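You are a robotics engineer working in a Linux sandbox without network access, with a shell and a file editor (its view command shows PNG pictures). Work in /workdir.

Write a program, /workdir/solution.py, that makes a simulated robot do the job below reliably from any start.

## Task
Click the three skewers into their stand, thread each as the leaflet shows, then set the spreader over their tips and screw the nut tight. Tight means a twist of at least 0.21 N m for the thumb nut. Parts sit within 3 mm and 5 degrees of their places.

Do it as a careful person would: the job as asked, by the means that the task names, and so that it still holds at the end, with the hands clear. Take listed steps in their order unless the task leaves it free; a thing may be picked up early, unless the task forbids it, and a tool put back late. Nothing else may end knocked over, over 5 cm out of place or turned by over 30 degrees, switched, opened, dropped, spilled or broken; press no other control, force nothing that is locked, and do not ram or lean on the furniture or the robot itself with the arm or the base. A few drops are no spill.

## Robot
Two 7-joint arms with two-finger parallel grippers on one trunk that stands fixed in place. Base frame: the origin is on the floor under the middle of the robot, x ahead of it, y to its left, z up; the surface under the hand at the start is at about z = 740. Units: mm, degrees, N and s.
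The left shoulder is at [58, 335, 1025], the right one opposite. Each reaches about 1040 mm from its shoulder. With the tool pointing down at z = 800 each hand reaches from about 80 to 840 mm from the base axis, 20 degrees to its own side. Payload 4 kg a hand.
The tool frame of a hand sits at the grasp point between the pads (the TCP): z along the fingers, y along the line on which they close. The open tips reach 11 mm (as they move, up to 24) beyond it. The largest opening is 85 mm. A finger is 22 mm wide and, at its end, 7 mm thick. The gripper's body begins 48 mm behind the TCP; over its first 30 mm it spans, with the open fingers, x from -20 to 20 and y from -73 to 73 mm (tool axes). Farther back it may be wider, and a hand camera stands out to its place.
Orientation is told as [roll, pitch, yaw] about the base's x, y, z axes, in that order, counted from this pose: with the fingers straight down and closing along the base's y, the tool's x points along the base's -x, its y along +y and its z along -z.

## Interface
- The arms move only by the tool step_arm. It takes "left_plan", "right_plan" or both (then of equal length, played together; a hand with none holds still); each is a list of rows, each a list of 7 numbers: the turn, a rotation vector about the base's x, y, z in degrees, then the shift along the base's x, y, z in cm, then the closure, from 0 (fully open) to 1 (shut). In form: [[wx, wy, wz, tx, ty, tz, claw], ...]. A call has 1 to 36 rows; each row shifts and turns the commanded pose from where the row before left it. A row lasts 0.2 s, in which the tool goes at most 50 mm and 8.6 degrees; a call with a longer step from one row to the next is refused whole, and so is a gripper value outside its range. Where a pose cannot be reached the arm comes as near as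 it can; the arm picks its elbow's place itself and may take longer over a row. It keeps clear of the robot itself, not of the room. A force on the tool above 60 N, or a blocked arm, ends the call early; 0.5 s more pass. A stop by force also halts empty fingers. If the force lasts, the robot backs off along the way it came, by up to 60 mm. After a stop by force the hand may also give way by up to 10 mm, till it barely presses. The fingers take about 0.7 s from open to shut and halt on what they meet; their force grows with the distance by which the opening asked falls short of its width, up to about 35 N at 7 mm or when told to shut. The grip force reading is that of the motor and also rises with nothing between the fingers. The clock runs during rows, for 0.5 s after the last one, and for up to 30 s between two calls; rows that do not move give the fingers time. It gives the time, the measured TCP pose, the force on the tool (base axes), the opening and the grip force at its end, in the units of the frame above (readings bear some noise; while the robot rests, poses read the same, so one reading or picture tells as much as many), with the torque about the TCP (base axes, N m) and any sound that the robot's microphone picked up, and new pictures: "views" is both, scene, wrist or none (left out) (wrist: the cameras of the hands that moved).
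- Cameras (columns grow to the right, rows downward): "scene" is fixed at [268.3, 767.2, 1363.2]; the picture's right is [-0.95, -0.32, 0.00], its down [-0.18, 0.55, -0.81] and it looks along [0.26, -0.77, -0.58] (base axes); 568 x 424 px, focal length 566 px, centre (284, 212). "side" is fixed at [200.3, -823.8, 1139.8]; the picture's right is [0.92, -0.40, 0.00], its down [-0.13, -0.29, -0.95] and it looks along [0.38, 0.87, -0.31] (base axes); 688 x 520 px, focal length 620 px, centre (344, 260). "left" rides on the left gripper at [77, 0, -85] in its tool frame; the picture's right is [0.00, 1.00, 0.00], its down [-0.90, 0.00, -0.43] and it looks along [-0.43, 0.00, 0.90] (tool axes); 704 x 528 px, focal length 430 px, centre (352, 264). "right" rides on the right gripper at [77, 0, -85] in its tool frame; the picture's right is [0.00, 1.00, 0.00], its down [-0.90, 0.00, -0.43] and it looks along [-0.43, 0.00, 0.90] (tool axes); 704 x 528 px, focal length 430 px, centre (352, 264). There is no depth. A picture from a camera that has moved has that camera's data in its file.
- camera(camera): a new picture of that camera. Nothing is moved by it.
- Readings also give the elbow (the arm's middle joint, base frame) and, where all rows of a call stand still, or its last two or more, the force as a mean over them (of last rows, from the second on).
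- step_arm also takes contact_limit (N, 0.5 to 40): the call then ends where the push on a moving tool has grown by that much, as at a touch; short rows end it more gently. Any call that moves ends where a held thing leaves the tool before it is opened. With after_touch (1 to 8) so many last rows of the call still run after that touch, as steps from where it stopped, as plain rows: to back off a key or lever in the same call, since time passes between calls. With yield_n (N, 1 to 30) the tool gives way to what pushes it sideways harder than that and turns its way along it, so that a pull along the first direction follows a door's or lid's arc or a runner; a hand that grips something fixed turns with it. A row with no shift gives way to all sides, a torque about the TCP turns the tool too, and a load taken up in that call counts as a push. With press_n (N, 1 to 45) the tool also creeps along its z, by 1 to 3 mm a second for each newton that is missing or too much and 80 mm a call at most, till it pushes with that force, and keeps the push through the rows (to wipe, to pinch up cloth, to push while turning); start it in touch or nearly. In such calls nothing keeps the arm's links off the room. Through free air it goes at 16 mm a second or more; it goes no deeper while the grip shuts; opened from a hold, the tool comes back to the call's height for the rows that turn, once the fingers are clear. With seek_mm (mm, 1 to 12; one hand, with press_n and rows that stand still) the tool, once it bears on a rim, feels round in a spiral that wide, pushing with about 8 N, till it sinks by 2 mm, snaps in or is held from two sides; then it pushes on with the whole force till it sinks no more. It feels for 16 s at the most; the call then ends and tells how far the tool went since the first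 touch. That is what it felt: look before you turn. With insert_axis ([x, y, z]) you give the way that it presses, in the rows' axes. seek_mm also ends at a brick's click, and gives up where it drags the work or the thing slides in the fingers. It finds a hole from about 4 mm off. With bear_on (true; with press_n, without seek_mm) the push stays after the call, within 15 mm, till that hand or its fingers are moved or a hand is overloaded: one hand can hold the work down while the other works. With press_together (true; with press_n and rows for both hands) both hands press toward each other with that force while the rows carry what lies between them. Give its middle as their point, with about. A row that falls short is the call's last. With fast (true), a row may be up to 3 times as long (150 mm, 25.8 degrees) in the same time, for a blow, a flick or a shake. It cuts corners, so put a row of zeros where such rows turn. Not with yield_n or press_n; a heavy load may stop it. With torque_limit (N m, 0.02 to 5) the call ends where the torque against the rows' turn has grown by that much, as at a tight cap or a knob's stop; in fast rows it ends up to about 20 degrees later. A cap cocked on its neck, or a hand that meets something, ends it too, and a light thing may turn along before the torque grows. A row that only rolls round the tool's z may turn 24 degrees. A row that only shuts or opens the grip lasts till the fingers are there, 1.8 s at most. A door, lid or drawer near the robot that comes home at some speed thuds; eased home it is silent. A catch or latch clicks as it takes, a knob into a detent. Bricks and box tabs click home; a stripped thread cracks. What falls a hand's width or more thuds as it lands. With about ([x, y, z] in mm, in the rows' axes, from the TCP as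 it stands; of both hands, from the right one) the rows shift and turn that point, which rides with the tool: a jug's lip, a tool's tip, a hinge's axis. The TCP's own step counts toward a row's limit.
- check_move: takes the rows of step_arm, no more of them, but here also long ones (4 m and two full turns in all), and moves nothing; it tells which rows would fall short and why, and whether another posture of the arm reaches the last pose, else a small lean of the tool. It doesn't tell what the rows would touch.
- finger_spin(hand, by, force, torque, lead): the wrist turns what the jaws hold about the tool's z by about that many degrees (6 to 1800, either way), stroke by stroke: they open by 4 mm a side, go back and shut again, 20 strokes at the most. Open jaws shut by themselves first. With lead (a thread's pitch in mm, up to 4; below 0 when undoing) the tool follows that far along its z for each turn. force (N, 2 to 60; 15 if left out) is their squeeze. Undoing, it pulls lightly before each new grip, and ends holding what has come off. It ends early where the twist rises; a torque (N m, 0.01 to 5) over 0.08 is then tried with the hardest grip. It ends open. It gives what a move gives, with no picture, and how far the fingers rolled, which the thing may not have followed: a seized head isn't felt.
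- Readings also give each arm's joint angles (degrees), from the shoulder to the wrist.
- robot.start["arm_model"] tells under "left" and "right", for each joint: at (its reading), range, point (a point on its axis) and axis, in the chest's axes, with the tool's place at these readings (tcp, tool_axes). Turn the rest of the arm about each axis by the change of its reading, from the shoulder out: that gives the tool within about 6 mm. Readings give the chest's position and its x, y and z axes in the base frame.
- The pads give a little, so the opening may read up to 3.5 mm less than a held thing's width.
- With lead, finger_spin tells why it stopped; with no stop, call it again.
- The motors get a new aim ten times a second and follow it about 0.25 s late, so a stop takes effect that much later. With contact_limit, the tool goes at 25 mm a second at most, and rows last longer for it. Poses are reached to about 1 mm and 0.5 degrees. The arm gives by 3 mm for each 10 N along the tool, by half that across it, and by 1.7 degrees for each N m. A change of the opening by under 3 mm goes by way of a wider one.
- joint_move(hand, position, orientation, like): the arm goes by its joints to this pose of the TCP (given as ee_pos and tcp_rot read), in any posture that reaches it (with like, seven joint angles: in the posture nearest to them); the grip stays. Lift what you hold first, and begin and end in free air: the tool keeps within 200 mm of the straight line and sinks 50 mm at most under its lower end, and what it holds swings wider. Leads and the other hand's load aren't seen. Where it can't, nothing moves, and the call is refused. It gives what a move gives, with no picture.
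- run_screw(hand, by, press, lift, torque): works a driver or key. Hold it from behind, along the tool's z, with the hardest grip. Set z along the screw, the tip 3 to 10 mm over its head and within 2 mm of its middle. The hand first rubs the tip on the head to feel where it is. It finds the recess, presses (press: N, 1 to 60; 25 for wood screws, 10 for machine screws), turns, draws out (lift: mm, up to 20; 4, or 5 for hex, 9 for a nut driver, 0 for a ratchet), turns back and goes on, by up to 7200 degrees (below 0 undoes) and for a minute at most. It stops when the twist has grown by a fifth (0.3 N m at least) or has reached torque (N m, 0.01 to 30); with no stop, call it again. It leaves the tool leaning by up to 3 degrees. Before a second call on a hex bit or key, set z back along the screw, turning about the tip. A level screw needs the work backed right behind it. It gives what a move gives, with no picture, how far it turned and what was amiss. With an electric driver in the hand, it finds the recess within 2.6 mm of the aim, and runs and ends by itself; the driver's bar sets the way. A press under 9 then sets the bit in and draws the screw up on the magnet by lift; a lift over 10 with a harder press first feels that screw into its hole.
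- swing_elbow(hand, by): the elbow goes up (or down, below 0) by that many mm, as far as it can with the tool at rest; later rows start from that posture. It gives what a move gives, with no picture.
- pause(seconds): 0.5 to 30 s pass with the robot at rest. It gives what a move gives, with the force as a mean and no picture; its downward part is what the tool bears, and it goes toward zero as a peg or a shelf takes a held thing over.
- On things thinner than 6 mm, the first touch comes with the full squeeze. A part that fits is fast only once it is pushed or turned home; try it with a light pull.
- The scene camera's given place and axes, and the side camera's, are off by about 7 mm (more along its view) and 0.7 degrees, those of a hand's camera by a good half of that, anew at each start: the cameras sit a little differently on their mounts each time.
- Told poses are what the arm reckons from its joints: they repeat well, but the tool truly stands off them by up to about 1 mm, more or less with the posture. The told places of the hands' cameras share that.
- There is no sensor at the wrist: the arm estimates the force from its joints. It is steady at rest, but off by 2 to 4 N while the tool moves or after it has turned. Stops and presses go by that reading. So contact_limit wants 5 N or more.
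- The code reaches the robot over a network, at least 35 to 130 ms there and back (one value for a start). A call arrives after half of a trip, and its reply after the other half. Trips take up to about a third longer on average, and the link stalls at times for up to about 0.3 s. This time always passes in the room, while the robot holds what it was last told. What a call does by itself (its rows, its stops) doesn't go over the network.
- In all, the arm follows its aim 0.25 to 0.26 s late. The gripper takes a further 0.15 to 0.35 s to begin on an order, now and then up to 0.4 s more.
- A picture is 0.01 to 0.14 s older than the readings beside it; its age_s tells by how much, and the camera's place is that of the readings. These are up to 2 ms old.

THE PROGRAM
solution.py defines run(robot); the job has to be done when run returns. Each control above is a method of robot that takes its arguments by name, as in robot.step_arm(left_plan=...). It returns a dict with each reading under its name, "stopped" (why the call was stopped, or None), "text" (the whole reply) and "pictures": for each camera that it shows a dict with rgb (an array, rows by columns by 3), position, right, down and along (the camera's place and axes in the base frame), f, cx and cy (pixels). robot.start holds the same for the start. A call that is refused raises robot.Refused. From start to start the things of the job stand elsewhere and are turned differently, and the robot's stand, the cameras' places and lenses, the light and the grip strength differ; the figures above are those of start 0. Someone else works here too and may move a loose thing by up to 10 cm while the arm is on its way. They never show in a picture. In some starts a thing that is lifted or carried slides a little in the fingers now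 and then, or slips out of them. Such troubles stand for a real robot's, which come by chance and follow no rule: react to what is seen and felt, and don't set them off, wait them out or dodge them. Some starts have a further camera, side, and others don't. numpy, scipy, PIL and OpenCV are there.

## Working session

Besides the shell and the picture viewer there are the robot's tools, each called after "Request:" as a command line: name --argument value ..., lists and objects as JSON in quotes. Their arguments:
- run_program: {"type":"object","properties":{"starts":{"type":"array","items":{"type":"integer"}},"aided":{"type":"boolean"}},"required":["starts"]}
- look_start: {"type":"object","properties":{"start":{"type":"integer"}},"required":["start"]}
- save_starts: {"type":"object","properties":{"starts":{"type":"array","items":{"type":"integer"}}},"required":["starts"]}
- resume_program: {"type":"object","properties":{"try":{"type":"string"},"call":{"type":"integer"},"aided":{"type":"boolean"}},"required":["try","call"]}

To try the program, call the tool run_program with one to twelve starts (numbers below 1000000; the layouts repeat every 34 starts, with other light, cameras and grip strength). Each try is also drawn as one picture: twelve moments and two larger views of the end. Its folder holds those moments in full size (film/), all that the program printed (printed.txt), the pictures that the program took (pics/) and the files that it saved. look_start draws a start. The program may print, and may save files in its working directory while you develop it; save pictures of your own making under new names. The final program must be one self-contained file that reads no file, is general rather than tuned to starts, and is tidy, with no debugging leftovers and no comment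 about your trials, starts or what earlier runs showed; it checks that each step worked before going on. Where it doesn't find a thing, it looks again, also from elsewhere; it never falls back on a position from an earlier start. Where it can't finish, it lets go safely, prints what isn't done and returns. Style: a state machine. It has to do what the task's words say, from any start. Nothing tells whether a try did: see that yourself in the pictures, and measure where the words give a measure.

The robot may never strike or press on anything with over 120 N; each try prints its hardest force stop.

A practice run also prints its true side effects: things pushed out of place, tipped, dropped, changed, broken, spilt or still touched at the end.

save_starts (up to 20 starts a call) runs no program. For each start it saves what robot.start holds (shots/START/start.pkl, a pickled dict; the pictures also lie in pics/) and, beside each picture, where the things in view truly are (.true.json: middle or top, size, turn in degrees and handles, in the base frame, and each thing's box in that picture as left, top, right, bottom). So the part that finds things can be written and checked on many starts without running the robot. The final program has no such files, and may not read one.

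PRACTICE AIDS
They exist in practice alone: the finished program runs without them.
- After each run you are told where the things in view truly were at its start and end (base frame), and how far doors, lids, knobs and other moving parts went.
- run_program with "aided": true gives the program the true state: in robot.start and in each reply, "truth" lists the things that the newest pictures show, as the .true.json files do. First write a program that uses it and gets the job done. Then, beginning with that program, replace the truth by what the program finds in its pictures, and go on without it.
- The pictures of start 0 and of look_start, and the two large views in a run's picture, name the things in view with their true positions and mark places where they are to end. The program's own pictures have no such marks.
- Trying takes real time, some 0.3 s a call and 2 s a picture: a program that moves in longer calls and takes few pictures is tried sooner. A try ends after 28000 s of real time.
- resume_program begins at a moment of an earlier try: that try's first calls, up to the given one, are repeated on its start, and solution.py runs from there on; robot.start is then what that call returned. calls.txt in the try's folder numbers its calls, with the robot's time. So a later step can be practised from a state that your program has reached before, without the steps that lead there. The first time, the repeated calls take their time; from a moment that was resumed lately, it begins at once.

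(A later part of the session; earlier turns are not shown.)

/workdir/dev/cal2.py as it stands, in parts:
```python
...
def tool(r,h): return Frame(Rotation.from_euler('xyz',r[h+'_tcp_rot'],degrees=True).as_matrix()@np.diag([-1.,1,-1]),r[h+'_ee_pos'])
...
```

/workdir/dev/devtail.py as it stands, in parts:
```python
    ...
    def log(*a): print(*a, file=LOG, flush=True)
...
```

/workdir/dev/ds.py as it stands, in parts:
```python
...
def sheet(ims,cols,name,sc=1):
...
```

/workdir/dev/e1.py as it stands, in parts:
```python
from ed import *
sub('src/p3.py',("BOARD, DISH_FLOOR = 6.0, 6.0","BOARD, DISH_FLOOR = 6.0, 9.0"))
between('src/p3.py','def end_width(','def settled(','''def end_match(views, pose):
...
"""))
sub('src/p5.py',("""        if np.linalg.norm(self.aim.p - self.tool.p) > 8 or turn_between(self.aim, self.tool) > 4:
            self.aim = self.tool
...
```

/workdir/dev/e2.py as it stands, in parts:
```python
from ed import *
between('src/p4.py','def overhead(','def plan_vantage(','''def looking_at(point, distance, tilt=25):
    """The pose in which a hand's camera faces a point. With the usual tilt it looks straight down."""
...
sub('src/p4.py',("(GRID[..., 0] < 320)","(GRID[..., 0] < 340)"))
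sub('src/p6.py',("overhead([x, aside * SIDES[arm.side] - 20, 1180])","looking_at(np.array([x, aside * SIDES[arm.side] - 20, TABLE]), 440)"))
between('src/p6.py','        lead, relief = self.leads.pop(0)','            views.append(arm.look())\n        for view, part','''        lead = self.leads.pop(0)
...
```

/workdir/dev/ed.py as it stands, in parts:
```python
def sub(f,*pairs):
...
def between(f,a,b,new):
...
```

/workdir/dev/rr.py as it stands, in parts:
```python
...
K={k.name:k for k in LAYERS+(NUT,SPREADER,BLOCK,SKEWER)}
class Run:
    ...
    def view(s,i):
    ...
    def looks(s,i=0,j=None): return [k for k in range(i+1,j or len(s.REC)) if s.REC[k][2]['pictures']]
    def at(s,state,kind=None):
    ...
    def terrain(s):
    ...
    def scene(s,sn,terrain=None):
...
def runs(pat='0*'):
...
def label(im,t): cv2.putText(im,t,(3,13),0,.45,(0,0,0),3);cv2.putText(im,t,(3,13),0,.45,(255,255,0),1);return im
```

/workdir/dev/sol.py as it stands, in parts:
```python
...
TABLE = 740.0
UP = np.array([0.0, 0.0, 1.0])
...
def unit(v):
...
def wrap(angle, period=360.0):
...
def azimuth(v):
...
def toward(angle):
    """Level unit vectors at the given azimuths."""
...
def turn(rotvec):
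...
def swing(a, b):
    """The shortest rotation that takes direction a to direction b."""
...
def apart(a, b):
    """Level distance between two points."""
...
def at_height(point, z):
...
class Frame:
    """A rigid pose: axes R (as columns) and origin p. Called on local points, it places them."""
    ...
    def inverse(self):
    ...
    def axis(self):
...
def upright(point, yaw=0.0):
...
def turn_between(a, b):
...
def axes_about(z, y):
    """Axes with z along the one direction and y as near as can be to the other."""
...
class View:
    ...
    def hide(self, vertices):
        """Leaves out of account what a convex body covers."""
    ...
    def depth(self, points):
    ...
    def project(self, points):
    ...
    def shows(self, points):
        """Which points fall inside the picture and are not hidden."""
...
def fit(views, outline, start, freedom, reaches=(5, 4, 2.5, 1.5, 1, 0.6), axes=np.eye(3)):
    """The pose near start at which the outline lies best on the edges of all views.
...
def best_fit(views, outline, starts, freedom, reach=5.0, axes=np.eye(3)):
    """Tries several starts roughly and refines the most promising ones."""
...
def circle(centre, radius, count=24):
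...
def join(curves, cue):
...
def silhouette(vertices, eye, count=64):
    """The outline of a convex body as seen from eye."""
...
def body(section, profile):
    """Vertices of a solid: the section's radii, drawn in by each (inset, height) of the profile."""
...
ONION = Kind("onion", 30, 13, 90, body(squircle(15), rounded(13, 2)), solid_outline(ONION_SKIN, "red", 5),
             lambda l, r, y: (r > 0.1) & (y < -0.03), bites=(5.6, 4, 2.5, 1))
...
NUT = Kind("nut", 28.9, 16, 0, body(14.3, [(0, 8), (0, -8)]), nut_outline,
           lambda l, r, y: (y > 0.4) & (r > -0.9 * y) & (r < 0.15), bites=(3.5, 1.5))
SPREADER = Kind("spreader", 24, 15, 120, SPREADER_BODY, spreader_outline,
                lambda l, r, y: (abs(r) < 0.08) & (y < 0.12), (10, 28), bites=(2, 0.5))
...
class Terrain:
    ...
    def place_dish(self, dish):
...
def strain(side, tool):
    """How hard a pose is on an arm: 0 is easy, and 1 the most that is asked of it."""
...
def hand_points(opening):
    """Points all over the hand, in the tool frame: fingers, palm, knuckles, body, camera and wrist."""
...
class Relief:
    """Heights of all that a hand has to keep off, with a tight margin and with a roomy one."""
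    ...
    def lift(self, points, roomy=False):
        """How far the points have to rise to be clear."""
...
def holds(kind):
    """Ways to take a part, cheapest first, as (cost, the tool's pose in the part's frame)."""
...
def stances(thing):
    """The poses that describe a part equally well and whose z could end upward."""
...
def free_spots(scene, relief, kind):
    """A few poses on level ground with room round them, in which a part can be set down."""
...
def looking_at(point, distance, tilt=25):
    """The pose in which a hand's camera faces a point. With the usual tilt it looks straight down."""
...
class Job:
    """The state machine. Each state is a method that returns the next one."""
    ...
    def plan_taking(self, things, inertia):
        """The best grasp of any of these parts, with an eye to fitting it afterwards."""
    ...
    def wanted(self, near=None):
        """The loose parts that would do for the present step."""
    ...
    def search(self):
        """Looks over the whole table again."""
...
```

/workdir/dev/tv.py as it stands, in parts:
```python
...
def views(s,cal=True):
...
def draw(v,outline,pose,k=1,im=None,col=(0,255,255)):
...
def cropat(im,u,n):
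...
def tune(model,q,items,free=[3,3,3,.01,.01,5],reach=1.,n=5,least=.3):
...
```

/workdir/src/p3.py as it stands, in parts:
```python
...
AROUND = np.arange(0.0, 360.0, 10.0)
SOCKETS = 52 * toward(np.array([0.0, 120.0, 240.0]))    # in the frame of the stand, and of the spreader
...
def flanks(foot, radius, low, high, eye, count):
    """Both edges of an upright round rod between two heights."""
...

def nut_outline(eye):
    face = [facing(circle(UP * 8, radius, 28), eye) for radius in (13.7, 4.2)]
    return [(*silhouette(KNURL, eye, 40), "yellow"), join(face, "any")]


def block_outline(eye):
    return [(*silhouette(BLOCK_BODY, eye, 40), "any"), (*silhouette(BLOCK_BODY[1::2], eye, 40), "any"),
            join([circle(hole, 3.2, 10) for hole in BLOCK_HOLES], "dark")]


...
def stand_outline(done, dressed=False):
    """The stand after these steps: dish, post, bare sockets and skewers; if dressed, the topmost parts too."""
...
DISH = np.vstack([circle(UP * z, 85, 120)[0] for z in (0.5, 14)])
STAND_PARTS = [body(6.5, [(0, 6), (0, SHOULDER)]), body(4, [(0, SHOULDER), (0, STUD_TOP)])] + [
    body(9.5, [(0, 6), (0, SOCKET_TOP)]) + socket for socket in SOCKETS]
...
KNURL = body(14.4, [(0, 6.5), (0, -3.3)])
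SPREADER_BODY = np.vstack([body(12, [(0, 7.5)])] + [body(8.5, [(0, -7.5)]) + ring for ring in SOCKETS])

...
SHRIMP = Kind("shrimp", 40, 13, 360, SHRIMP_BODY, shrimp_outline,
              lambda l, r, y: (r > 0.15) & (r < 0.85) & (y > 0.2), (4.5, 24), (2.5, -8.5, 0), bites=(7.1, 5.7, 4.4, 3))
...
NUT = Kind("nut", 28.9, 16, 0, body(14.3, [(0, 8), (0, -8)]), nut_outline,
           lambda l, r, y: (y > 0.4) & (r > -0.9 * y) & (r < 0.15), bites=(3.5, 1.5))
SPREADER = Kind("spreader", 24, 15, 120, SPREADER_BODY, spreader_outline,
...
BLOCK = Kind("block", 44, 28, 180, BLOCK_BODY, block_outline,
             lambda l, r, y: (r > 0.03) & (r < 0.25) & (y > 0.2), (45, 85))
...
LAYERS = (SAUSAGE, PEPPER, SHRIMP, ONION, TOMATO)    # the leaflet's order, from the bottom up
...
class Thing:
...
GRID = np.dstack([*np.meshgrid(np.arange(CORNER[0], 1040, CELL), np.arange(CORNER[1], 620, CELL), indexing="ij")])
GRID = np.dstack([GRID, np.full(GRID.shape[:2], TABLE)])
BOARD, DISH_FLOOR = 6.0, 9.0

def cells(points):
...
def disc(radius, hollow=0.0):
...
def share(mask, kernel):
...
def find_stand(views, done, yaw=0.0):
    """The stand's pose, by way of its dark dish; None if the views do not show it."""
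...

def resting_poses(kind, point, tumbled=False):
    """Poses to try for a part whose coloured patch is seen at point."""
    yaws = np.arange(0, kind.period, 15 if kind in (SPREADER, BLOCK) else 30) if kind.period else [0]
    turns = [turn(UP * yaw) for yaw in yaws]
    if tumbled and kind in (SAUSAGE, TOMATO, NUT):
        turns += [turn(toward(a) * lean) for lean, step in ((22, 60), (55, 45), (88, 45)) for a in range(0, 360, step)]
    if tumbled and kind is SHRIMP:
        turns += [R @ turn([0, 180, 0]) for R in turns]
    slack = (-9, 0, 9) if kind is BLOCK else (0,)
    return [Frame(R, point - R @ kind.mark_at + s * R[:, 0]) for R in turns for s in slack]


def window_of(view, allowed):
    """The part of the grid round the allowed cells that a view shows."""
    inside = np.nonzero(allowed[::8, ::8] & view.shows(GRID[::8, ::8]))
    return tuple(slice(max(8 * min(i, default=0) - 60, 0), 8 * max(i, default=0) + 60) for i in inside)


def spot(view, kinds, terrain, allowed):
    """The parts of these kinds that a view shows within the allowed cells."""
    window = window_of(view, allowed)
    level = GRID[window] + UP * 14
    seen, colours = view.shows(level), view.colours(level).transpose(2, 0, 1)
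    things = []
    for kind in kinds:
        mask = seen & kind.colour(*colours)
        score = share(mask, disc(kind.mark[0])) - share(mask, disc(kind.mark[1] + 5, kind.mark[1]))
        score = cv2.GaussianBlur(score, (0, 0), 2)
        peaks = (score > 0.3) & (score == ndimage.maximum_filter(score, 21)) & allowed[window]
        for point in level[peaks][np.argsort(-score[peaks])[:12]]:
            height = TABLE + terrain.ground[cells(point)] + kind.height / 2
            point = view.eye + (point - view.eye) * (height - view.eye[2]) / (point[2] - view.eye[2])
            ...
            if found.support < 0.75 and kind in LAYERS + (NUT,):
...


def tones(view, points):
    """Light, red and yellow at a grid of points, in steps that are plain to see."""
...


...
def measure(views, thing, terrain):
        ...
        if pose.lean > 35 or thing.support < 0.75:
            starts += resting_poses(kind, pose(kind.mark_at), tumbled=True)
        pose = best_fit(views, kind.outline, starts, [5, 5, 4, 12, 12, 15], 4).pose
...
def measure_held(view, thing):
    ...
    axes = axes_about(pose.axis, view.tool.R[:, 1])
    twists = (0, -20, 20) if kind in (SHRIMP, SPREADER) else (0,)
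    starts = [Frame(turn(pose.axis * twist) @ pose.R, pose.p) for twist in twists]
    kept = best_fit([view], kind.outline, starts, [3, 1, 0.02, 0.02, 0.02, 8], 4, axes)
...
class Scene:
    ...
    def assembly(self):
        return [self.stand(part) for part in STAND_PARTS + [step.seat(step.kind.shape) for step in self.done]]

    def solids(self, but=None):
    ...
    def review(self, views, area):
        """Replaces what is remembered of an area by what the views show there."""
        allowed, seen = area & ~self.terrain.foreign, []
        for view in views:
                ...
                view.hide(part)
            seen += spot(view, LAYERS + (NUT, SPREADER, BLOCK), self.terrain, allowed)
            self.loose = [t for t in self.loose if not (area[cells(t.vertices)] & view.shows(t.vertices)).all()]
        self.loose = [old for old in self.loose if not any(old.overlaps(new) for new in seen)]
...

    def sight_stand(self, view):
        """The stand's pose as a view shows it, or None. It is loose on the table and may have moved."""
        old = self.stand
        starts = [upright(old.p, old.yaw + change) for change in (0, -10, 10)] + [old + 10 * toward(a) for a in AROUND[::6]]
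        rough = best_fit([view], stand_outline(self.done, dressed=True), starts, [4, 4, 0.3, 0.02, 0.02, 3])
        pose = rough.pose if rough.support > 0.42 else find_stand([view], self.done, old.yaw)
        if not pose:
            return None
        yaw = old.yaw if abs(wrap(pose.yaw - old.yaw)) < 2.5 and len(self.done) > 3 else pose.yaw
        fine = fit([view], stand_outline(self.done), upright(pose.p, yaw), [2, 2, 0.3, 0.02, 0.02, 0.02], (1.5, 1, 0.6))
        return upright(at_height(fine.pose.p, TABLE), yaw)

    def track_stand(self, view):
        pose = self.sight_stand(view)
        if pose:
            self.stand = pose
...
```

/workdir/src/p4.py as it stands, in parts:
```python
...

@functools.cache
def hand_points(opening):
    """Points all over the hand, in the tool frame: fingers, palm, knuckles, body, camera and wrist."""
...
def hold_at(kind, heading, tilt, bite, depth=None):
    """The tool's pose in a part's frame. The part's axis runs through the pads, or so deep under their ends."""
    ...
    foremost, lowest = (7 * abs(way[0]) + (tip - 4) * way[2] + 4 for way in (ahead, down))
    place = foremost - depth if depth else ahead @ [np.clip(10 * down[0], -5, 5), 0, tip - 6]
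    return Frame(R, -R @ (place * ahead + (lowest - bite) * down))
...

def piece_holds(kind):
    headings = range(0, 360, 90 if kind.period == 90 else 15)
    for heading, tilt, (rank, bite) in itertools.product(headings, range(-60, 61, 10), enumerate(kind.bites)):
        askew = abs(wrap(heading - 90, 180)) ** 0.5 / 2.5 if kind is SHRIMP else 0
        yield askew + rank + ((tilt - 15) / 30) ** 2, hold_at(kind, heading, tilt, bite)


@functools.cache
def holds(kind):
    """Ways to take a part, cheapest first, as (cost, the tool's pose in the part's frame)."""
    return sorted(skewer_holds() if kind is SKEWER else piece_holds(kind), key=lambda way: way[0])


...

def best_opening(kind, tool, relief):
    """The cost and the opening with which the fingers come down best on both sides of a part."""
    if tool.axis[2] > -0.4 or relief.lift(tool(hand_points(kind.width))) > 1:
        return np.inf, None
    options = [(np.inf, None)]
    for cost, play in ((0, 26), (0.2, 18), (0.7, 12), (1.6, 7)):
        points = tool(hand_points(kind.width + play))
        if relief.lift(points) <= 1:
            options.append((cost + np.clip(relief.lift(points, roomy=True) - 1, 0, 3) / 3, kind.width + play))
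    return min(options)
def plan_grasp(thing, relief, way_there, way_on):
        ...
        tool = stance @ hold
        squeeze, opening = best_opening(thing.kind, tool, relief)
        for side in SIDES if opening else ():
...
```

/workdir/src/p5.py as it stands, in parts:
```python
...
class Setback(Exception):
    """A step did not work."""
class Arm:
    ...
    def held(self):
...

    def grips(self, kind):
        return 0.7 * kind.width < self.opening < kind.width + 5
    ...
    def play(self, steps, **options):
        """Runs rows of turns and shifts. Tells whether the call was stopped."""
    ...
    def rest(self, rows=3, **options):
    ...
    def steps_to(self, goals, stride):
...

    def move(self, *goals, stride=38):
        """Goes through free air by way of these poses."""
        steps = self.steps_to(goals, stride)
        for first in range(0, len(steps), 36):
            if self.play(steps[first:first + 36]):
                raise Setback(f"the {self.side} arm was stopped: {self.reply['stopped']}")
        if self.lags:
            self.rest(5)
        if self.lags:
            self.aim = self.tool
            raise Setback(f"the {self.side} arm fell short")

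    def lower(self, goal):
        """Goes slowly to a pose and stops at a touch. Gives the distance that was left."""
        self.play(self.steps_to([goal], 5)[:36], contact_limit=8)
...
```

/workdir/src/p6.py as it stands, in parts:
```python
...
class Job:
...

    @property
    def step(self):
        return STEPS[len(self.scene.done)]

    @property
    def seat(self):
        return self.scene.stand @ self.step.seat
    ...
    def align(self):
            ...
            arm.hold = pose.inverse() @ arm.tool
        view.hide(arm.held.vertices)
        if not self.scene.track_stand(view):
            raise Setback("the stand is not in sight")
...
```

```bash
cd /workdir/dev; sed -n '/== take \[18/,$p' ../runs/012_start266/log.txt | sed -E 's/ j \[[^]]*\]//; s/ +/ /g' | cut -c1-330 | head -30; cat > t45.py <<'E'
from rr import *
r=Run(266);ims=[]
i,sn=r.at('align',SPREADER)[0];v=r.view(i+1);p=v.tool@Frame(*sn['hold']).inverse()
ims.append(label(draw(v,spreader_outline,p),v.tag))
for tw in range(-60,60,10): f=fit([v],spreader_outline,Frame(turn(p.axis*tw)@p.R,p.p),[3,1,.02,.02,.02,8],(4,3,2,1,.7),axes_about(p.axis,v.tool.R[:,1]));print(tw,round(wrap(f.pose.yaw-p.yaw),1),round(f.support,2))
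v=r.view(r.looks(i+1)[0]);ims.append(label(v.rgb,v.tag))
r=Run(260);v=r.view(367);ims.append(label(v.rgb,v.tag))
r=Run(252);v=r.view(r.looks(r.at('search',ONION)[1][0])[1]);ims.append(label(cv2.resize(v.rgb[132:396,176:528],(704,528)),v.tag))
sheet([cv2.resize(i,(560,420),interpolation=cv2.INTER_AREA) for i in ims],2,'a')
E
python t45.py
```

```text
== take [18 spreader] cpu 69
 grasp left cost 0.03 [707.2 168.3 776.6] yaw 149.0 lean 10.0 to -31 open 50 thing [708.4 167.6 753.5] yaw -1.0 lean 0.0 hold z 23.1
 #312 657.6 l n1 [706.2, 168.1, 806.5] F [1.4, 0.2, -1.3] op 50.3 
 #313 659.4 l n6 contact_limit=8 [706.5, 167.8, 776.7] F [1.1, -1.9, -0.6] op 50.3 
 #314 661.2 l n1 [706.5, 167.9, 777.1] F [1.4, -1.0, -0.9] op 23.1 
 #315 662.4 l n3 [706.3, 168.2, 813.1] F [-1.0, 0.6, 1.0] op 23.1 
== carry [18 spreader] cpu 69
 #316 665.3 l n11 [543.0, 4.1, 941.0] F [-0.6, -0.7, 0.1] op 21.9 
== align [18 spreader] cpu 69
 placing cost 0.03 [543.6 3.9 898.6] yaw 119.3 lean 10.0 to -61
 #317 666.4 l n3 views=wrist [543.2, 3.9, 940.5] F [-1.8, 0.0, -0.5] op 21.9 
 measure_held: from spreader [543.9 2.6 917.5] yaw -30.7 lean 0.2 TRUE -> [544.2 2.4 917.5] yaw -50.7 lean 0.2 | fits ([544.2 2.4 917.5] yaw -50.7 lean 0.2 s0.64) ([543.8 3. 916.4] yaw -50.6 lean 0.7 s0.61)
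 track_stand: from [544.3 2.6 740. ] yaw -30.7 lean 0.0 TRUE skewer stand[545.0, 2.0, 817.0]y-1.0t0 -> True | fits ([544.3 2.7 739.6] yaw -31.2 lean 0.0 s0.71) ([544.3 2.6 739.6] yaw -30.7 lean 0.0 s0.87)
 #318 668.2 l n4 [542.8, 3.8, 941.5] F [-1.0, 1.6, -1.0] op 21.9 
== set_spreader [18 spreader] cpu 69
 placing cost 1.11 [542.9 3.6 898.6] yaw 139.3 lean 10.0 to -41
 #319 671.1 l n10 contact_limit=8 [543.2, 3.5, 899.5] F [-0.6, -2.0, 1.8] op 21.9 {'stopped': 'stopped in row 10 (left hand): the force on the tool changed'}
 #320 672.2 l n1 [543.2, 3.5, 899.4] F [-0.6, -2.1, 1.5] op 33.7 
== check [18 spreader] cpu 69
 #321 673.0 l n1 [542.6, 3.4, 935.2] F [1.0, -2.9, -0.2] op 33.7 
== inspect [18 spreader] cpu 69
 #322 676.0 l n12 [479.5, 429.5, 1009.6] F [0.0, -2.8, -0.3] op 84.8 
 #323 679.9 r n17 [481.8, -131.8, 1020.0] F [-0.5, -1.5, -1.8] op 84.8 
 #324 681.1 r n3 views=wrist [481.6, -132.0, 1020.2] F [-0.8, -0.9, -2.0] op 84.8 
 find_seated: from [544.3 2.6 875.5] yaw -30.7 lean 0.0 TRUE -> None | fits ([545.7 4.7 739.5] yaw -31.2 lean 0.0 s0.60) ([546.9 6. 739.5] yaw -30.7 lean 0.0 s0.66) ([546.6 5.8 874.5] yaw -30.4 lean 0.4 s0.53)
 #325 683.7 r n9 [618.2, -127.2, 1019.2] F [-1.1, -1.9, -1.3] op 84.8 
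 #326 684.9 r n3 views=wrist [618.3, -126.7, 1018.9] F [0.2, -2.5, -1.4] op 84.8 
 find_seated: from [544.3 2.6 875.5] yaw -30.7 lean 0.0 TRUE -> None | fits ([543.6 4.3 739.7] yaw -31.2 lean 0.0 s0.68) ([543.1 5.4 739.7] yaw -30.7 lean 0.0 s0.67) ([542.9 4.7 874.8] yaw -30.4 lean 0.9 s0.48)
== search [18 spreader] cpu 70
 #327 687.6 r n10 [480.3, -430.6, 1010.0] F [0.9, 0.6, -1.2] op 84.8 
-60 -59.2 0.44
-50 -51.4 0.45
-40 -39.9 0.48
-30 -30.2 0.64
-20 -19.9 0.62
-10 -7.4 0.89
0 -1.3 0.48
10 10.6 0.41
20 20.9 0.29
30 30.1 0.3
40 41.1 0.38
50 50.9 0.42
```

View /workdir/view/a.png

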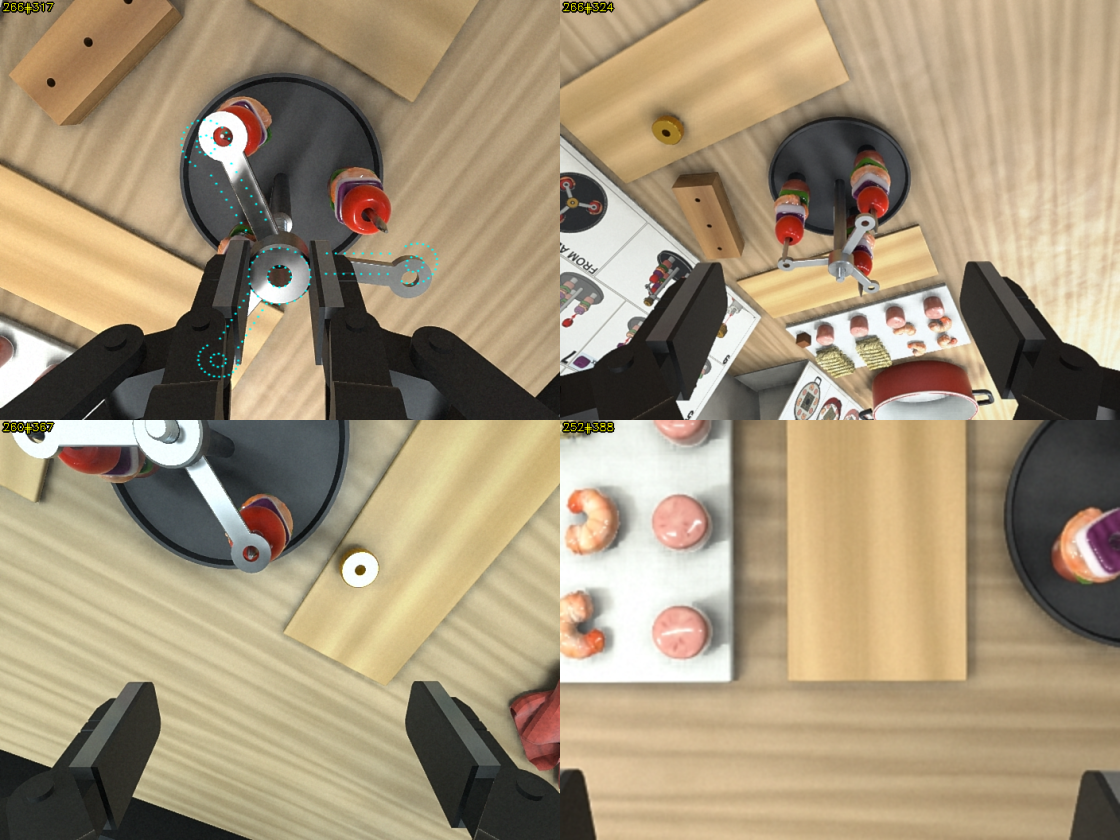

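```bash
cd /workdir/dev; cat >> rr.py <<'E'
from types import SimpleNamespace as NS
def jobof(sc,side='left'):
    job=Job.__new__(Job);job.scene=sc;job.tried=[];job.arm=NS(side=side,tool=looking_at(np.array([500,0,740.]),440));return job
E
cat > t46.py <<'E'
from rr import *
for s,k in((239,NUT),(252,ONION)):
    r=Run(s);ter=r.terrain();i,sn=r.at('choose',k)[-6];sc=r.scene(sn,ter);ter.place_dish(sc.stand.p);job=jobof(sc)
    t=job.wanted()[0];rel=Relief(sc,but=t);print(t.pose.p,t.pose.axis,t.pose.yaw,sc.stand.p,sc.stand.yaw)
    out=[]
    for (b,h),st in itertools.product(holds(k),stances(t)):
        tool=st@h
        if tool.axis[2]<-.4: out.append((max(rel.lift(tool(hand_points(k.width+p))) for p in(0,7)),b,h.lean,tool.yaw,tool.lean,azimuth(tool.axis),strain('left',tool),strain('right',tool)))
    out=np.array(out);out=out[np.argsort(out[:,0].clip(0)+20*out[:,-2:].min(1).clip(.9))];print(out[:8])
    g=job.plan_taking([t],.2);print(g.cost,len(free_spots(sc,Relief(sc),k)))
E
python t46.py
```

```text
[471.1  -13.61 747.95] [0.92 0.39 0.11] 16.894423564033502 [654.53  34.5  740.  ] -0.21474025380109651
[[   2.15    7.25   60.     22.91   23.53 -157.09    0.69    1.14]
 [   2.38    6.25   60.     22.91   23.53 -157.09    0.69    1.14]
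 [   3.63    5.69   50.     22.91   33.53 -157.09    0.73    1.13]
 [   3.86    4.69   50.     22.91   33.53 -157.09    0.73    1.13]
 [   7.72    7.25   60.     24.63   27.44  173.8     0.62    1.22]
 [   7.94    6.25   60.     24.63   27.44  173.8     0.62    1.22]
 [   7.72    7.25   60.     21.18   27.44 -127.99    1.      1.06]
 [   7.94    6.25   60.     21.18   27.44 -127.99    1.      1.06]]
inf 5
[600.98 -45.34 755.44] [0.   0.01 1.  ] 41.79377398294832 [581.29  -1.72 740.  ] 0.22802713515460482
[[ 44.54   7.69  50.   131.79  49.5  132.25   3.01   0.88]
 [ 44.54   4.36  50.   -48.21  49.5  132.25   3.01   0.88]
 [ 46.04   3.36  50.   -48.21  49.5  132.25   3.01   0.88]
 [ 46.04   6.69  50.   131.79  49.5  132.25   3.01   0.88]
 [ 46.89   6.36  40.   131.79  39.5  132.45   2.54   0.62]
 [ 46.89   3.69  40.   -48.21  39.5  132.45   2.54   0.62]
 [ 47.54   5.69  50.   131.79  49.5  132.25   3.01   0.89]
 [ 47.54   2.36  50.   -48.21  49.5  132.25   3.01   0.89]]
inf 5
```

```bash
cd /workdir; sed -n '/== take \[18/,/== choose \[19/p' runs/012_start239/log.txt | sed -E 's/ j \[[^]]*\]//; s/ +/ /g' | cut -c1-330 | tail -19; cd dev; cat > t47.py <<'E'
import re,glob,sys,numpy as np
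for f in sorted(glob.glob(f'/workdir/runs/{sys.argv[1]}_start*/log.txt')):
    st='';o=[]
    for l in open(f):
        if l.startswith('=='): st=l.split()[1];n=int(l.split()[2][1:])
        if 'track_stand' in l and st=='align':
            m=re.search(r'skewer stand\[([^]]*)\]y(-?[\d.]+)',l);F=re.findall(r'\(\[([^]]*)\] yaw (-?[\d.]+) lean [\d.]+ s([\d.]+)\)',l)
            if not m or '-> True' not in l: o.append(f'{n}:X');continue
            t=np.array(m[1].split(','),float);p=np.array(F[-1][0].split(),float);w=lambda y:(float(y)-float(m[2])-90+60)%120-60
            o.append(f'{n}:{np.hypot(*(p-t)[:2]):.0f}/{w(F[-2][1]):.0f}/{float(F[-2][2])*100:.0f}')
    print(f[-11:-8],*o)
E
python t47.py 012
```

```text
== align [18 spreader] cpu 91
 placing cost 0.00 [655.5 34.5 898.8] yaw -180.0 lean 20.0 to 0
 #344 771.2 l n3 views=wrist [655.6, 34.3, 940.9] F [-0.1, 0.5, -0.4] op 23.9 
 measure_held: from spreader [658.6 34.3 917.6] yaw 0.1 lean 0.0 TRUE -> [658.3 34.6 917.6] yaw -0.4 lean 0.0 | fits ([658.3 34.6 917.6] yaw -0.4 lean 0.0 s0.92) ([658.6 34.5 918.9] yaw -0.3 lean 2.1 s0.95)
 track_stand: from [658.5 34.5 740. ] yaw 0.0 lean 0.0 TRUE skewer stand[659.0, 36.0, 817.0]y-90.0t0 -> True | fits ([656.6 35.8 739.6] yaw 4.4 lean 0.0 s0.95) ([656.6 35.8 739.4] yaw 4.4 lean 0.0 s0.95)
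 #345 772.3 l n1 [654.4, 36.0, 940.5] F [0.1, -0.4, -0.1] op 23.9 
== set_spreader [18 spreader] cpu 91
 placing cost 0.27 [654. 35.3 898.8] yaw -175.2 lean 20.0 to 5
 #346 774.9 l n10 contact_limit=8 [655.1, 35.0, 908.6] F [-0.7, -0.2, -1.5] op 23.9 {'stopped': 'stopped in row 10 (left hand): the force on the tool changed'}
 #347 783.0 l n5 press_n=10 seek_mm=4 insert_axis=[0, 0, -1] [651.4, 36.0, 898.5] F [0.8, -0.6, -1.0] op 23.7 {'stopped': 'stopped in row 5 (left hand): it sank and bears again, or is', 'the left tool went since the first touch': '[-3.3, 0.4, -0.5]'}
 #348 784.2 l n1 [651.4, 36.0, 898.3] F [0.2, 0.3, -1.1] op 34.0 
== check [18 spreader] cpu 91
 #349 785.9 l n1 [651.4, 35.9, 934.0] F [-0.8, -0.2, -0.3] op 34.0 
== inspect [18 spreader] cpu 91
 #350 789.6 l n12 [480.3, 429.0, 1008.9] F [-1.5, 0.4, -1.0] op 85.1 
 #351 793.9 r n14 [644.6, -113.2, 1018.9] F [0.0, 2.0, 1.8] op 85.1 
 #352 795.9 r n3 views=wrist [644.6, -113.0, 1018.8] F [0.7, 1.1, 2.2] op 85.1 
 find_seated: from [656.6 35.8 875.5] yaw 4.4 lean 0.0 TRUE -> [ -1.1 -2.3 136.4] yaw -1.1 lean 0.4 | fits ([656.8 37.6 739.8] yaw -0.2 lean 0.0 s0.69) ([657.3 39.7 739.8] yaw -0.2 lean 0.0 s0.68) ([656.1 37.4 876.4] yaw -1.3 lean 0.4 s0.89)
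== choose [19 nut] cpu 91
239 0:X 0:2/-23/68 0:2/-14/73 0:2/0/99 0:2/0/99 1:2/0/80 2:2/-0/86 3:2/0/84 4:2/0/71 5:2/-1/71 6:2/0/77 7:2/-0/67 8:1/-0/67 9:2/0/81 10:2/1/62 11:2/0/65 12:2/1/75 13:2/-1/59 14:2/-0/64 15:1/-0/67 16:2/0/58 17:2/0/66 18:2/4/95
240 0:1/-0/93 1:1/-0/89 2:1/-0/92 3:2/-0/87 4:0/-0/76 5:1/-0/80 6:2/1/75 7:1/-0/73 8:1/-1/74 9:1/-1/88 10:1/-0/74 10:1/-1/71 10:0/-0/73 10:1/-0/75 11:1/-0/65 12:1/-0/77 13:0/-0/60 14:1/-0/65 15:1/-0/61 16:1/0/63 17:1/0/69 18:1/-0/93 19:2/-0/60
252 0:1/0/96 1:1/0/87 2:3/0/85 3:1/0/80 4:1/0/77 5:1/0/76 6:1/0/76 7:1/0/72 8:2/0/80 9:1/0/80 10:2/0/75 11:2/-0/65 12:3/0/73 13:1/-1/64
256 0:1/0/96 1:1/0/89 2:1/0/92 3:1/0/79 4:1/-0/81 5:1/-0/76 6:1/-0/78 7:1/-0/74 8:1/-0/74 9:1/0/82 10:3/-0/72 11:1/0/71 12:2/-0/78 13:3/0/83 14:2/-0/54 15:2/-0/69 16:3/-0/79 17:2/0/68 18:1/0/90 19:1/0/62
260 0:1/0/93 0:2/0/95 1:2/0/89 2:1/0/88 3:2/0/89 4:2/0/76 5:2/0/72 6:2/0/81 7:2/0/74 8:1/0/79 9:2/0/86 10:1/1/69 11:1/0/63 12:2/1/79 13:1/0/59 14:1/0/56 15:1/1/66 16:0/1/69 17:0/1/63 18:1/0/81 19:1/0/61
266 0:1/0/95 1:1/0/92 2:1/0/91 3:1/0/81 4:1/0/82 5:1/0/76 6:1/0/80 7:1/-0/73 8:1/-0/79 9:2/-0/80 10:1/0/78 11:1/1/68 12:1/0/72 13:1/2/78 14:1/0/61 15:1/0/66 16:1/-0/74 17:1/0/66 18:1/-0/71
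268 0:2/0/94 1:2/-0/91 2:1/0/88 3:1/0/87 4:2/-0/83 5:2/-0/79 6:1/-1/80 7:2/-0/73 8:1/-0/69 9:1/0/68 10:1/-0/66 11:1/0/71 12:1/1/83 13:1/0/80 14:0/0/65 15:1/0/68 16:1/0/67 17:1/1/71 18:1/-0/99 19:1/-0/57
271 0:1/0/96 1:1/0/91 2:1/0/85 3:1/-0/83 4:1/0/75 5:1/0/78 6:1/-0/79 7:1/-0/66 8:1/-0/72 9:1/-0/82 10:1/-0/74 11:1/0/66 12:1/2/75 13:1/-1/61 14:1/0/57 15:1/0/69 16:1/-0/63 17:1/0/64 18:1/0/69 19:1/-0/60
```

```bash
cd /workdir; cp -r src src_v3; cd dev; cat > t48.py <<'E'
from rr import *
r=Run(239);P=np.array([467,-11,754.3]);V=[r.view(i) for i in r.looks(380)[:18]];V=[v for v in V if v.shows(P)]
def model(q):
    kn=body(q[0],[(0,q[1]),(0,q[2])])
    def o(eye):
        face=[circle(UP*8,13.7,28),circle(UP*8,4.2,14)] if eye[2]>0 else [circle(UP*q[2],13.7,28),circle(UP*q[4],q[3],20),circle(UP*q[4],4.2,14)]
        return [(*silhouette(np.vstack([kn,body(q[3],[(0,q[4])])]),eye,40),'yellow'),join(face,'any')]
    return o
p=Frame(swing(UP,toward(18)),P)
q=tune(model,[14.4,7,-2.5,7.5,-8],[(p,V)],[3,3,3,5,5,5]);f=fit(V,model(q),p,[3,3,3,5,5,5]);print(f.pose.p,f.pose.axis,f.support)
sheet([cv2.resize(cropat(draw(v,model(q),f.pose,4),v.project(P)*4,int(200*v.f/v.depth(P))),(200,200)) for v in V],5,'a')
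E
python t48.py
```

```text
1 [13.92  7.53 -2.24  7.58 -7.59] 
    [ 2.21 -0.22  1.03  3.17  0.76] [0. 0. 0. 0. 0.] 0.7630726055078634
[469.2  -11.22 755.32] [0.93 0.36 0.  ] 0.7602189695759116
```

View /workdir/view/a.png

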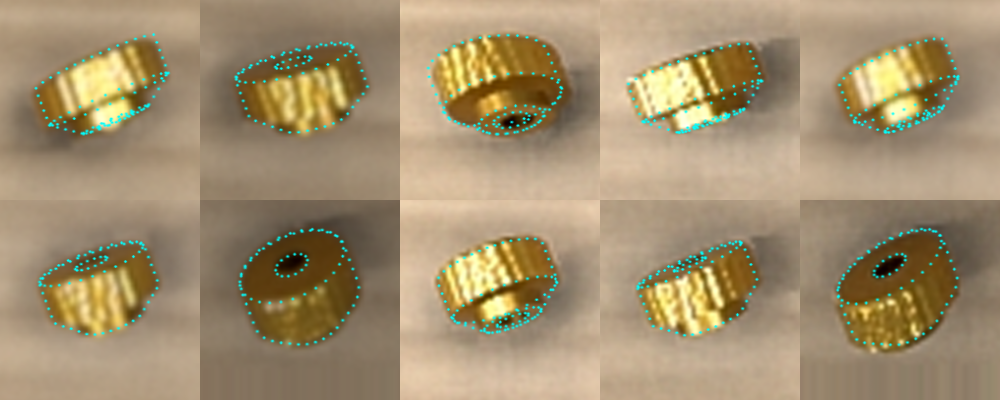

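```bash
cd /workdir/dev; cat > e3.py <<'E'
from ed import *
between('src/p3.py','def nut_outline(','def block_outline(','''def nut_outline(eye):
    rings = ((8, 13.7), (8, 4.2)) if eye[2] > 0 else ((-2.5, 13.7), (-8, 7.5), (-8, 4.2))
    collar = flanks(np.zeros(3), 7.5, -7.5, -4.5, eye, 8) if abs(unit(eye)[2]) < 0.35 else []
    return [(*silhouette(KNURL, eye, 40), "yellow"), join([circle(UP * z, r, 28) for z, r in rings] + collar, "any")]


''')
sub('src/p3.py',
("SPREADER_BODY = np.vstack([body(12, [(0, 7.5)])] + [body(8.5, [(0, -7.5)]) + ring for ring in SOCKETS])",
 "SPREADER_BODY = np.vstack([np.r_[body(12, [(0, 7.5)]), body(8.5, [(0, -7.5)]) + ring] for ring in SOCKETS])"),
("lambda l, r, y: (y > 0.4) & (r > -0.9 * y) & (r < 0.15), bites","lambda l, r, y: (y > 0.4) & (r > -0.9 * y) & (r < 0.15), bites"),
("BOARD, DISH_FLOOR = 6.0, 9.0","BOARD, DISH_FLOOR = 6.0, 8.0"),
("""    @property
    def rise(self):""","""    @property
    def convex_parts(self):
        return np.split(self.vertices, 3 if self.kind is SPREADER else 1)

    @property
    def rise(self):"""),
("""        return [self.stand(part) for part in STAND_PARTS + [step.seat(step.kind.shape) for step in self.done]]
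""","""        fitted = [part for step in self.done for part in Thing(step.kind, step.seat).convex_parts]
        return [self.stand(part) for part in STAND_PARTS + fitted]
"""),
("""    twists = (0, -20, 20) if kind in (SHRIMP, SPREADER) else (0,)
""","""    twists = range(-36, 37, 4 if kind is SPREADER else 18) if kind.period else (0,)
"""))
between('src/p3.py','def resting_poses(','def window_of(','''def resting_poses(kind, eye, point, ground, tumbled=False):
    """Poses to try for a part on ground of this height, whose coloured patch is seen toward a point."""
    yaws = np.arange(0, kind.period, 15 if kind in (SPREADER, BLOCK) else 30) if kind.period else [0]
    turns = [turn(UP * yaw) for yaw in yaws]
    if tumbled and kind in (SHRIMP, ONION, NUT):
        turns += [R @ turn([0, 180, 0]) for R in turns]
    if tumbled and not kind.period:
        turns += [turn(toward(a) * lean) for lean, step in ((22, 60), (55, 45), (88, 45)) for a in range(0, 360, step)]
    poses = []
    for R, slack in itertools.product(turns, (-9, 0, 9) if kind is BLOCK else (0,)):
        height = TABLE + ground - (kind.shape @ R[2]).min()
        mark = eye + (point - eye) * (height - eye[2]) / (point[2] - eye[2])
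        poses.append(Frame(R, mark - R @ kind.mark_at + slack * R[:, 0]))
    return poses


''')
between('src/p3.py','def spot(view','def tones(','''def spot(view, kinds, terrain, allowed, expected=()):
    """The parts of these kinds that a view shows within the allowed cells, by their colour or where they are expected."""
    window = window_of(view, allowed)
    level = GRID[window] + UP * 14
    seen, colours = view.shows(level), view.colours(level).transpose(2, 0, 1)
    things = []
    for kind in kinds:
        mask = seen & kind.colour(*colours)
        score = share(mask, disc(kind.mark[0])) - share(mask, disc(kind.mark[1] + 5, kind.mark[1]))
        score = cv2.GaussianBlur(score, (0, 0), 2)
        peaks = (score > 0.3) & (score == ndimage.maximum_filter(score, 21)) & allowed[window]
        points = list(level[peaks][np.argsort(-score[peaks])[:12]])
        marks = (thing.pose(kind.mark_at) for thing in expected if thing.kind is kind)
        points += [m for m in marks if allowed[cells(m)] and view.shows(m) and all(apart(m, p) > 15 for p in points)]
        for point in points:
            starts = functools.partial(resting_poses, kind, view.eye, point, terrain.ground[cells(point)])
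            found = best_fit([view], kind.outline, starts(), [6, 6, 0.4, 1, 1, 20], 8 if kind is BLOCK else 5)
            if found.support < 0.8 and kind in LAYERS + (NUT,):
                tipped = best_fit([view], kind.outline, starts(tumbled=True), [6, 6, 1, 15, 15, 20])
                found = tipped if tipped.support > found.support + 0.08 else found
            if found.support > 0.55 and view.shows(found.pose(kind.shape)).mean() > 0.8:
                things.append(Thing(kind, found.pose, found.support))
    return things


''')
sub('src/p3.py',
("starts += resting_poses(kind, pose(kind.mark_at), tumbled=True)","starts += resting_poses(kind, views[0].eye, pose(kind.mark_at), terrain.ground[cells(pose.p)], tumbled=True)"),
("self.terrain, allowed)\n            self.loose = [t","self.terrain, allowed, expected)\n            self.loose = [t"),
("allowed, seen = area & ~self.terrain.foreign, []","allowed, expected, seen = area & ~self.terrain.foreign, [t for t in self.loose if t.support > 0.8], []"))
between('src/p3.py','    def sight_stand(','    def track_stand(','''    def sight_stand(self, view):
        """The stand's pose as a view shows it, or None. It is loose on the table and may have moved or turned."""
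        old, outline = self.stand, stand_outline(self.done, dressed=True)
        kept = best_fit([view], outline, [old] + [old + 10 * toward(a) for a in AROUND[::6]], [4, 4, 0.3, 0.02, 0.02, 0.02])
        pose = kept.pose if kept.support > 0.42 else find_stand([view], self.done, old.yaw)
        if not pose or view.shows(pose(DISH)).mean() < 0.35:
            return None
        starts = [upright(pose.p, old.yaw + change) for change in range(-56, 57, 7)]
        turned = best_fit([view], outline, starts, [2, 2, 0.3, 0.02, 0.02, 3], 4)
        plain = abs(wrap(turned.pose.yaw - old.yaw)) > 2.5 and turned.support > kept.support + 0.02
        yaw = turned.pose.yaw if plain or len(self.done) <= 3 else old.yaw
        fine = fit([view], stand_outline(self.done), upright(pose.p, yaw), [2, 2, 0.3, 0.02, 0.02, 0.02], (2.5, 1.5, 1, 0.6))
        return upright(at_height(fine.pose.p, TABLE), yaw)

''')
between('src/p4.py','def piece_holds(','@functools.cache\ndef holds','''def piece_holds(kind):
    """Squares turn true as the fingers close. Leaning pads ride up on a shrimp's flanks."""
    tilts = range(-130, 131, 10) if kind is NUT else range(-60, 61, 10)
    for heading, tilt, (rank, bite) in itertools.product(range(0, 360, 15), tilts, enumerate(kind.bites)):
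        if kind is SHRIMP:
            cost = abs(wrap(heading - 90, 180)) ** 0.5 / 2.5 + min(((tilt - 4) / 9) ** 2, 4 + abs(tilt) / 20)
        else:
            cost = abs(wrap(heading, 90)) / 6 * (kind.period == 90) + min(((tilt - 15) / 30) ** 2, abs(tilt) / 10)
        yield cost + rank, hold_at(kind, heading, tilt, bite)


''')
sub('src/p4.py',
("ahead @ [np.clip(10 * down[0], -5, 5), 0, tip - 6]","ahead @ [np.clip((16 if kind is SHRIMP else 10) * down[0], -5, 5), 0, tip - 6]"),
("def best_opening(kind, tool, relief):","def best_opening(thing, tool, relief):"),
("""    if tool.axis[2] > -0.4 or relief.lift(tool(hand_points(kind.width))) > 1:
        return np.inf, None
    options = [(np.inf, None)]
""","""    if tool.axis[2] > -0.4 or relief.lift(tool(hand_points(thing.kind.width))) > 1:
        return np.inf, None
    options, breadth = [(np.inf, None)], thing.kind.width
    if thing.kind in LAYERS:
        breadth = max(breadth, round(np.ptp(thing.vertices @ tool.R[:, 1])))
"""),
("points = tool(hand_points(kind.width + play))\n        if","points = tool(hand_points(breadth + play))\n        if"),
("0, 3) / 3, kind.width + play))","0, 3) / 3, breadth + play))"),
("best_opening(thing.kind, tool, relief)","best_opening(thing, tool, relief)"))
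between('src/p5.py','    def move(self','    def lower(','''    def move(self, *goals, stride=38):
        """Goes through free air by way of these poses."""
        for way in (goals, goals[-1:]):
            steps = self.steps_to(way, stride)
            for first in range(0, len(steps), 36):
                if self.play(steps[first:first + 36]):
                    raise Setback(f"the {self.side} arm was stopped: {self.reply['stopped']}")
            if np.linalg.norm(self.aim.p - self.tool.p) < 8 and turn_between(self.aim, self.tool) < 4:
                return
            self.rest(5)
            self.aim = self.tool
        raise Setback(f"the {self.side} arm fell short")

''')
between('src/p5.py','    @property\n    def lags','    def grips','')
sub('src/p6.py',("        view.hide(arm.held.vertices)\n","        for part in arm.held.convex_parts:\n            view.hide(part)\n"))
E
python e3.py; cd ..; sh build.sh; cd dev; cat > t49.py <<'E'
from rr import *
rng=np.random.default_rng(1);E=[];t0=time.time()
for r in runs(sys.argv[1]):
    o=[]
    for i,sn in r.at('align'):
        if sn['n'] not in(0,1,2,4,7,11,14,17,18,19): continue
        v=r.view(i+1);T=[t for t in v.truth if 'stand' in t['name']]
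        if not T: continue
        t=upright(at_height(T[0]['centre'],TABLE),T[0]['yaw']+90);sc=r.scene(sn);t=upright(t.p,sc.stand.yaw+wrap(t.yaw-sc.stand.yaw,120))
        for p in Thing(K[sn['load']],v.tool@Frame(*sn['hold']).inverse()).convex_parts: v.hide(p)
        s=f"{sn['n']}:v{v.shows(t(DISH)).mean()*10:.0f}"
        for d,a in((0,0),(8,8),(40,25)):
            sc.stand=upright(t.p+d*toward(rng.uniform(0,360)),t.yaw+a*rng.uniform(-1,1));p=sc.sight_stand(v)
            s+=' X' if not p else ' .' if apart(p.p,t.p)<3.6 and abs(p.yaw-t.yaw)<2.6 else f' {apart(p.p,t.p):.0f}/{p.yaw-t.yaw:.0f}'
        o.append(s)
    print(r.name,' | '.join(o),flush=True)
print(time.time()-t0)
E
python t49.py 012
```

```text
239 0:v4 3/-7 3/-42 3/-11 | 0:v6 . . . | 0:v5 . . . | 0:v4 . 5/-4 . | 0:v4 . . . | 1:v7 . . X | 2:v9 . . . | 4:v9 . . . | 7:v10 . . . | 11:v10 . . . | 14:v8 . 5/-3 . | 17:v8 . . . | 18:v6 . 5/-8 X
240 0:v8 . . . | 1:v9 . . . | 2:v8 . . . | 4:v8 . . . | 7:v7 . . . | 11:v9 . . . | 14:v8 . . . | 17:v8 . . . | 18:v8 . 2/14 . | 19:v9 . . .
252 0:v8 . . . | 1:v10 . 4/0 . | 2:v9 . . . | 4:v10 . . . | 7:v7 . 2/-3 . | 11:v7 . 4/-2 .
256 0:v9 . . . | 1:v10 . . . | 2:v9 . . . | 4:v10 . . . | 7:v10 . . . | 11:v9 . 4/0 . | 14:v10 . . . | 17:v7 . . . | 18:v8 . . . | 19:v9 . . .
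260 0:v6 . . . | 0:v6 . 5/0 . | 1:v8 . . . | 2:v8 . . . | 4:v9 . . . | 7:v9 . . . | 11:v10 . . . | 14:v10 . . . | 17:v10 . . . | 18:v5 . . X | 19:v9 . . .
266 0:v8 . . . | 1:v7 . . . | 2:v8 . 4/4 . | 4:v10 . 7/-6 . | 7:v7 . . X | 11:v10 . 5/-4 . | 14:v10 . . . | 17:v9 . . . | 18:v7 . . .
268 0:v6 . . . | 1:v8 . . . | 2:v8 . . . | 4:v6 . . . | 7:v10 . . . | 11:v10 . . . | 14:v8 . . . | 17:v10 . . . | 18:v7 . . . | 19:v9 . . .
271 0:v8 . . . | 1:v9 . . . | 2:v9 . . . | 4:v9 . . . | 7:v7 . . . | 11:v10 . . . | 14:v8 . . . | 17:v10 . . . | 18:v5 . 4/3 X | 19:v9 . . .
146.8652606010437
```

```bash
cd /workdir/dev; cat > t50.py <<'E'
from rr import *
r=Run(239);ims=[]
for i,sn in r.at('align')[:4]:
    v=r.view(i+1);T=[t for t in v.truth if 'stand' in t['name']];t=upright(at_height(T[0]['centre'],TABLE),T[0]['yaw']+90)
    ims.append(label(cv2.resize(draw(v,stand_outline([]),t),(440,330),interpolation=cv2.INTER_AREA),v.tag))
sheet(ims,2,'a')
E
python t50.py
```

```text
(no output)
```

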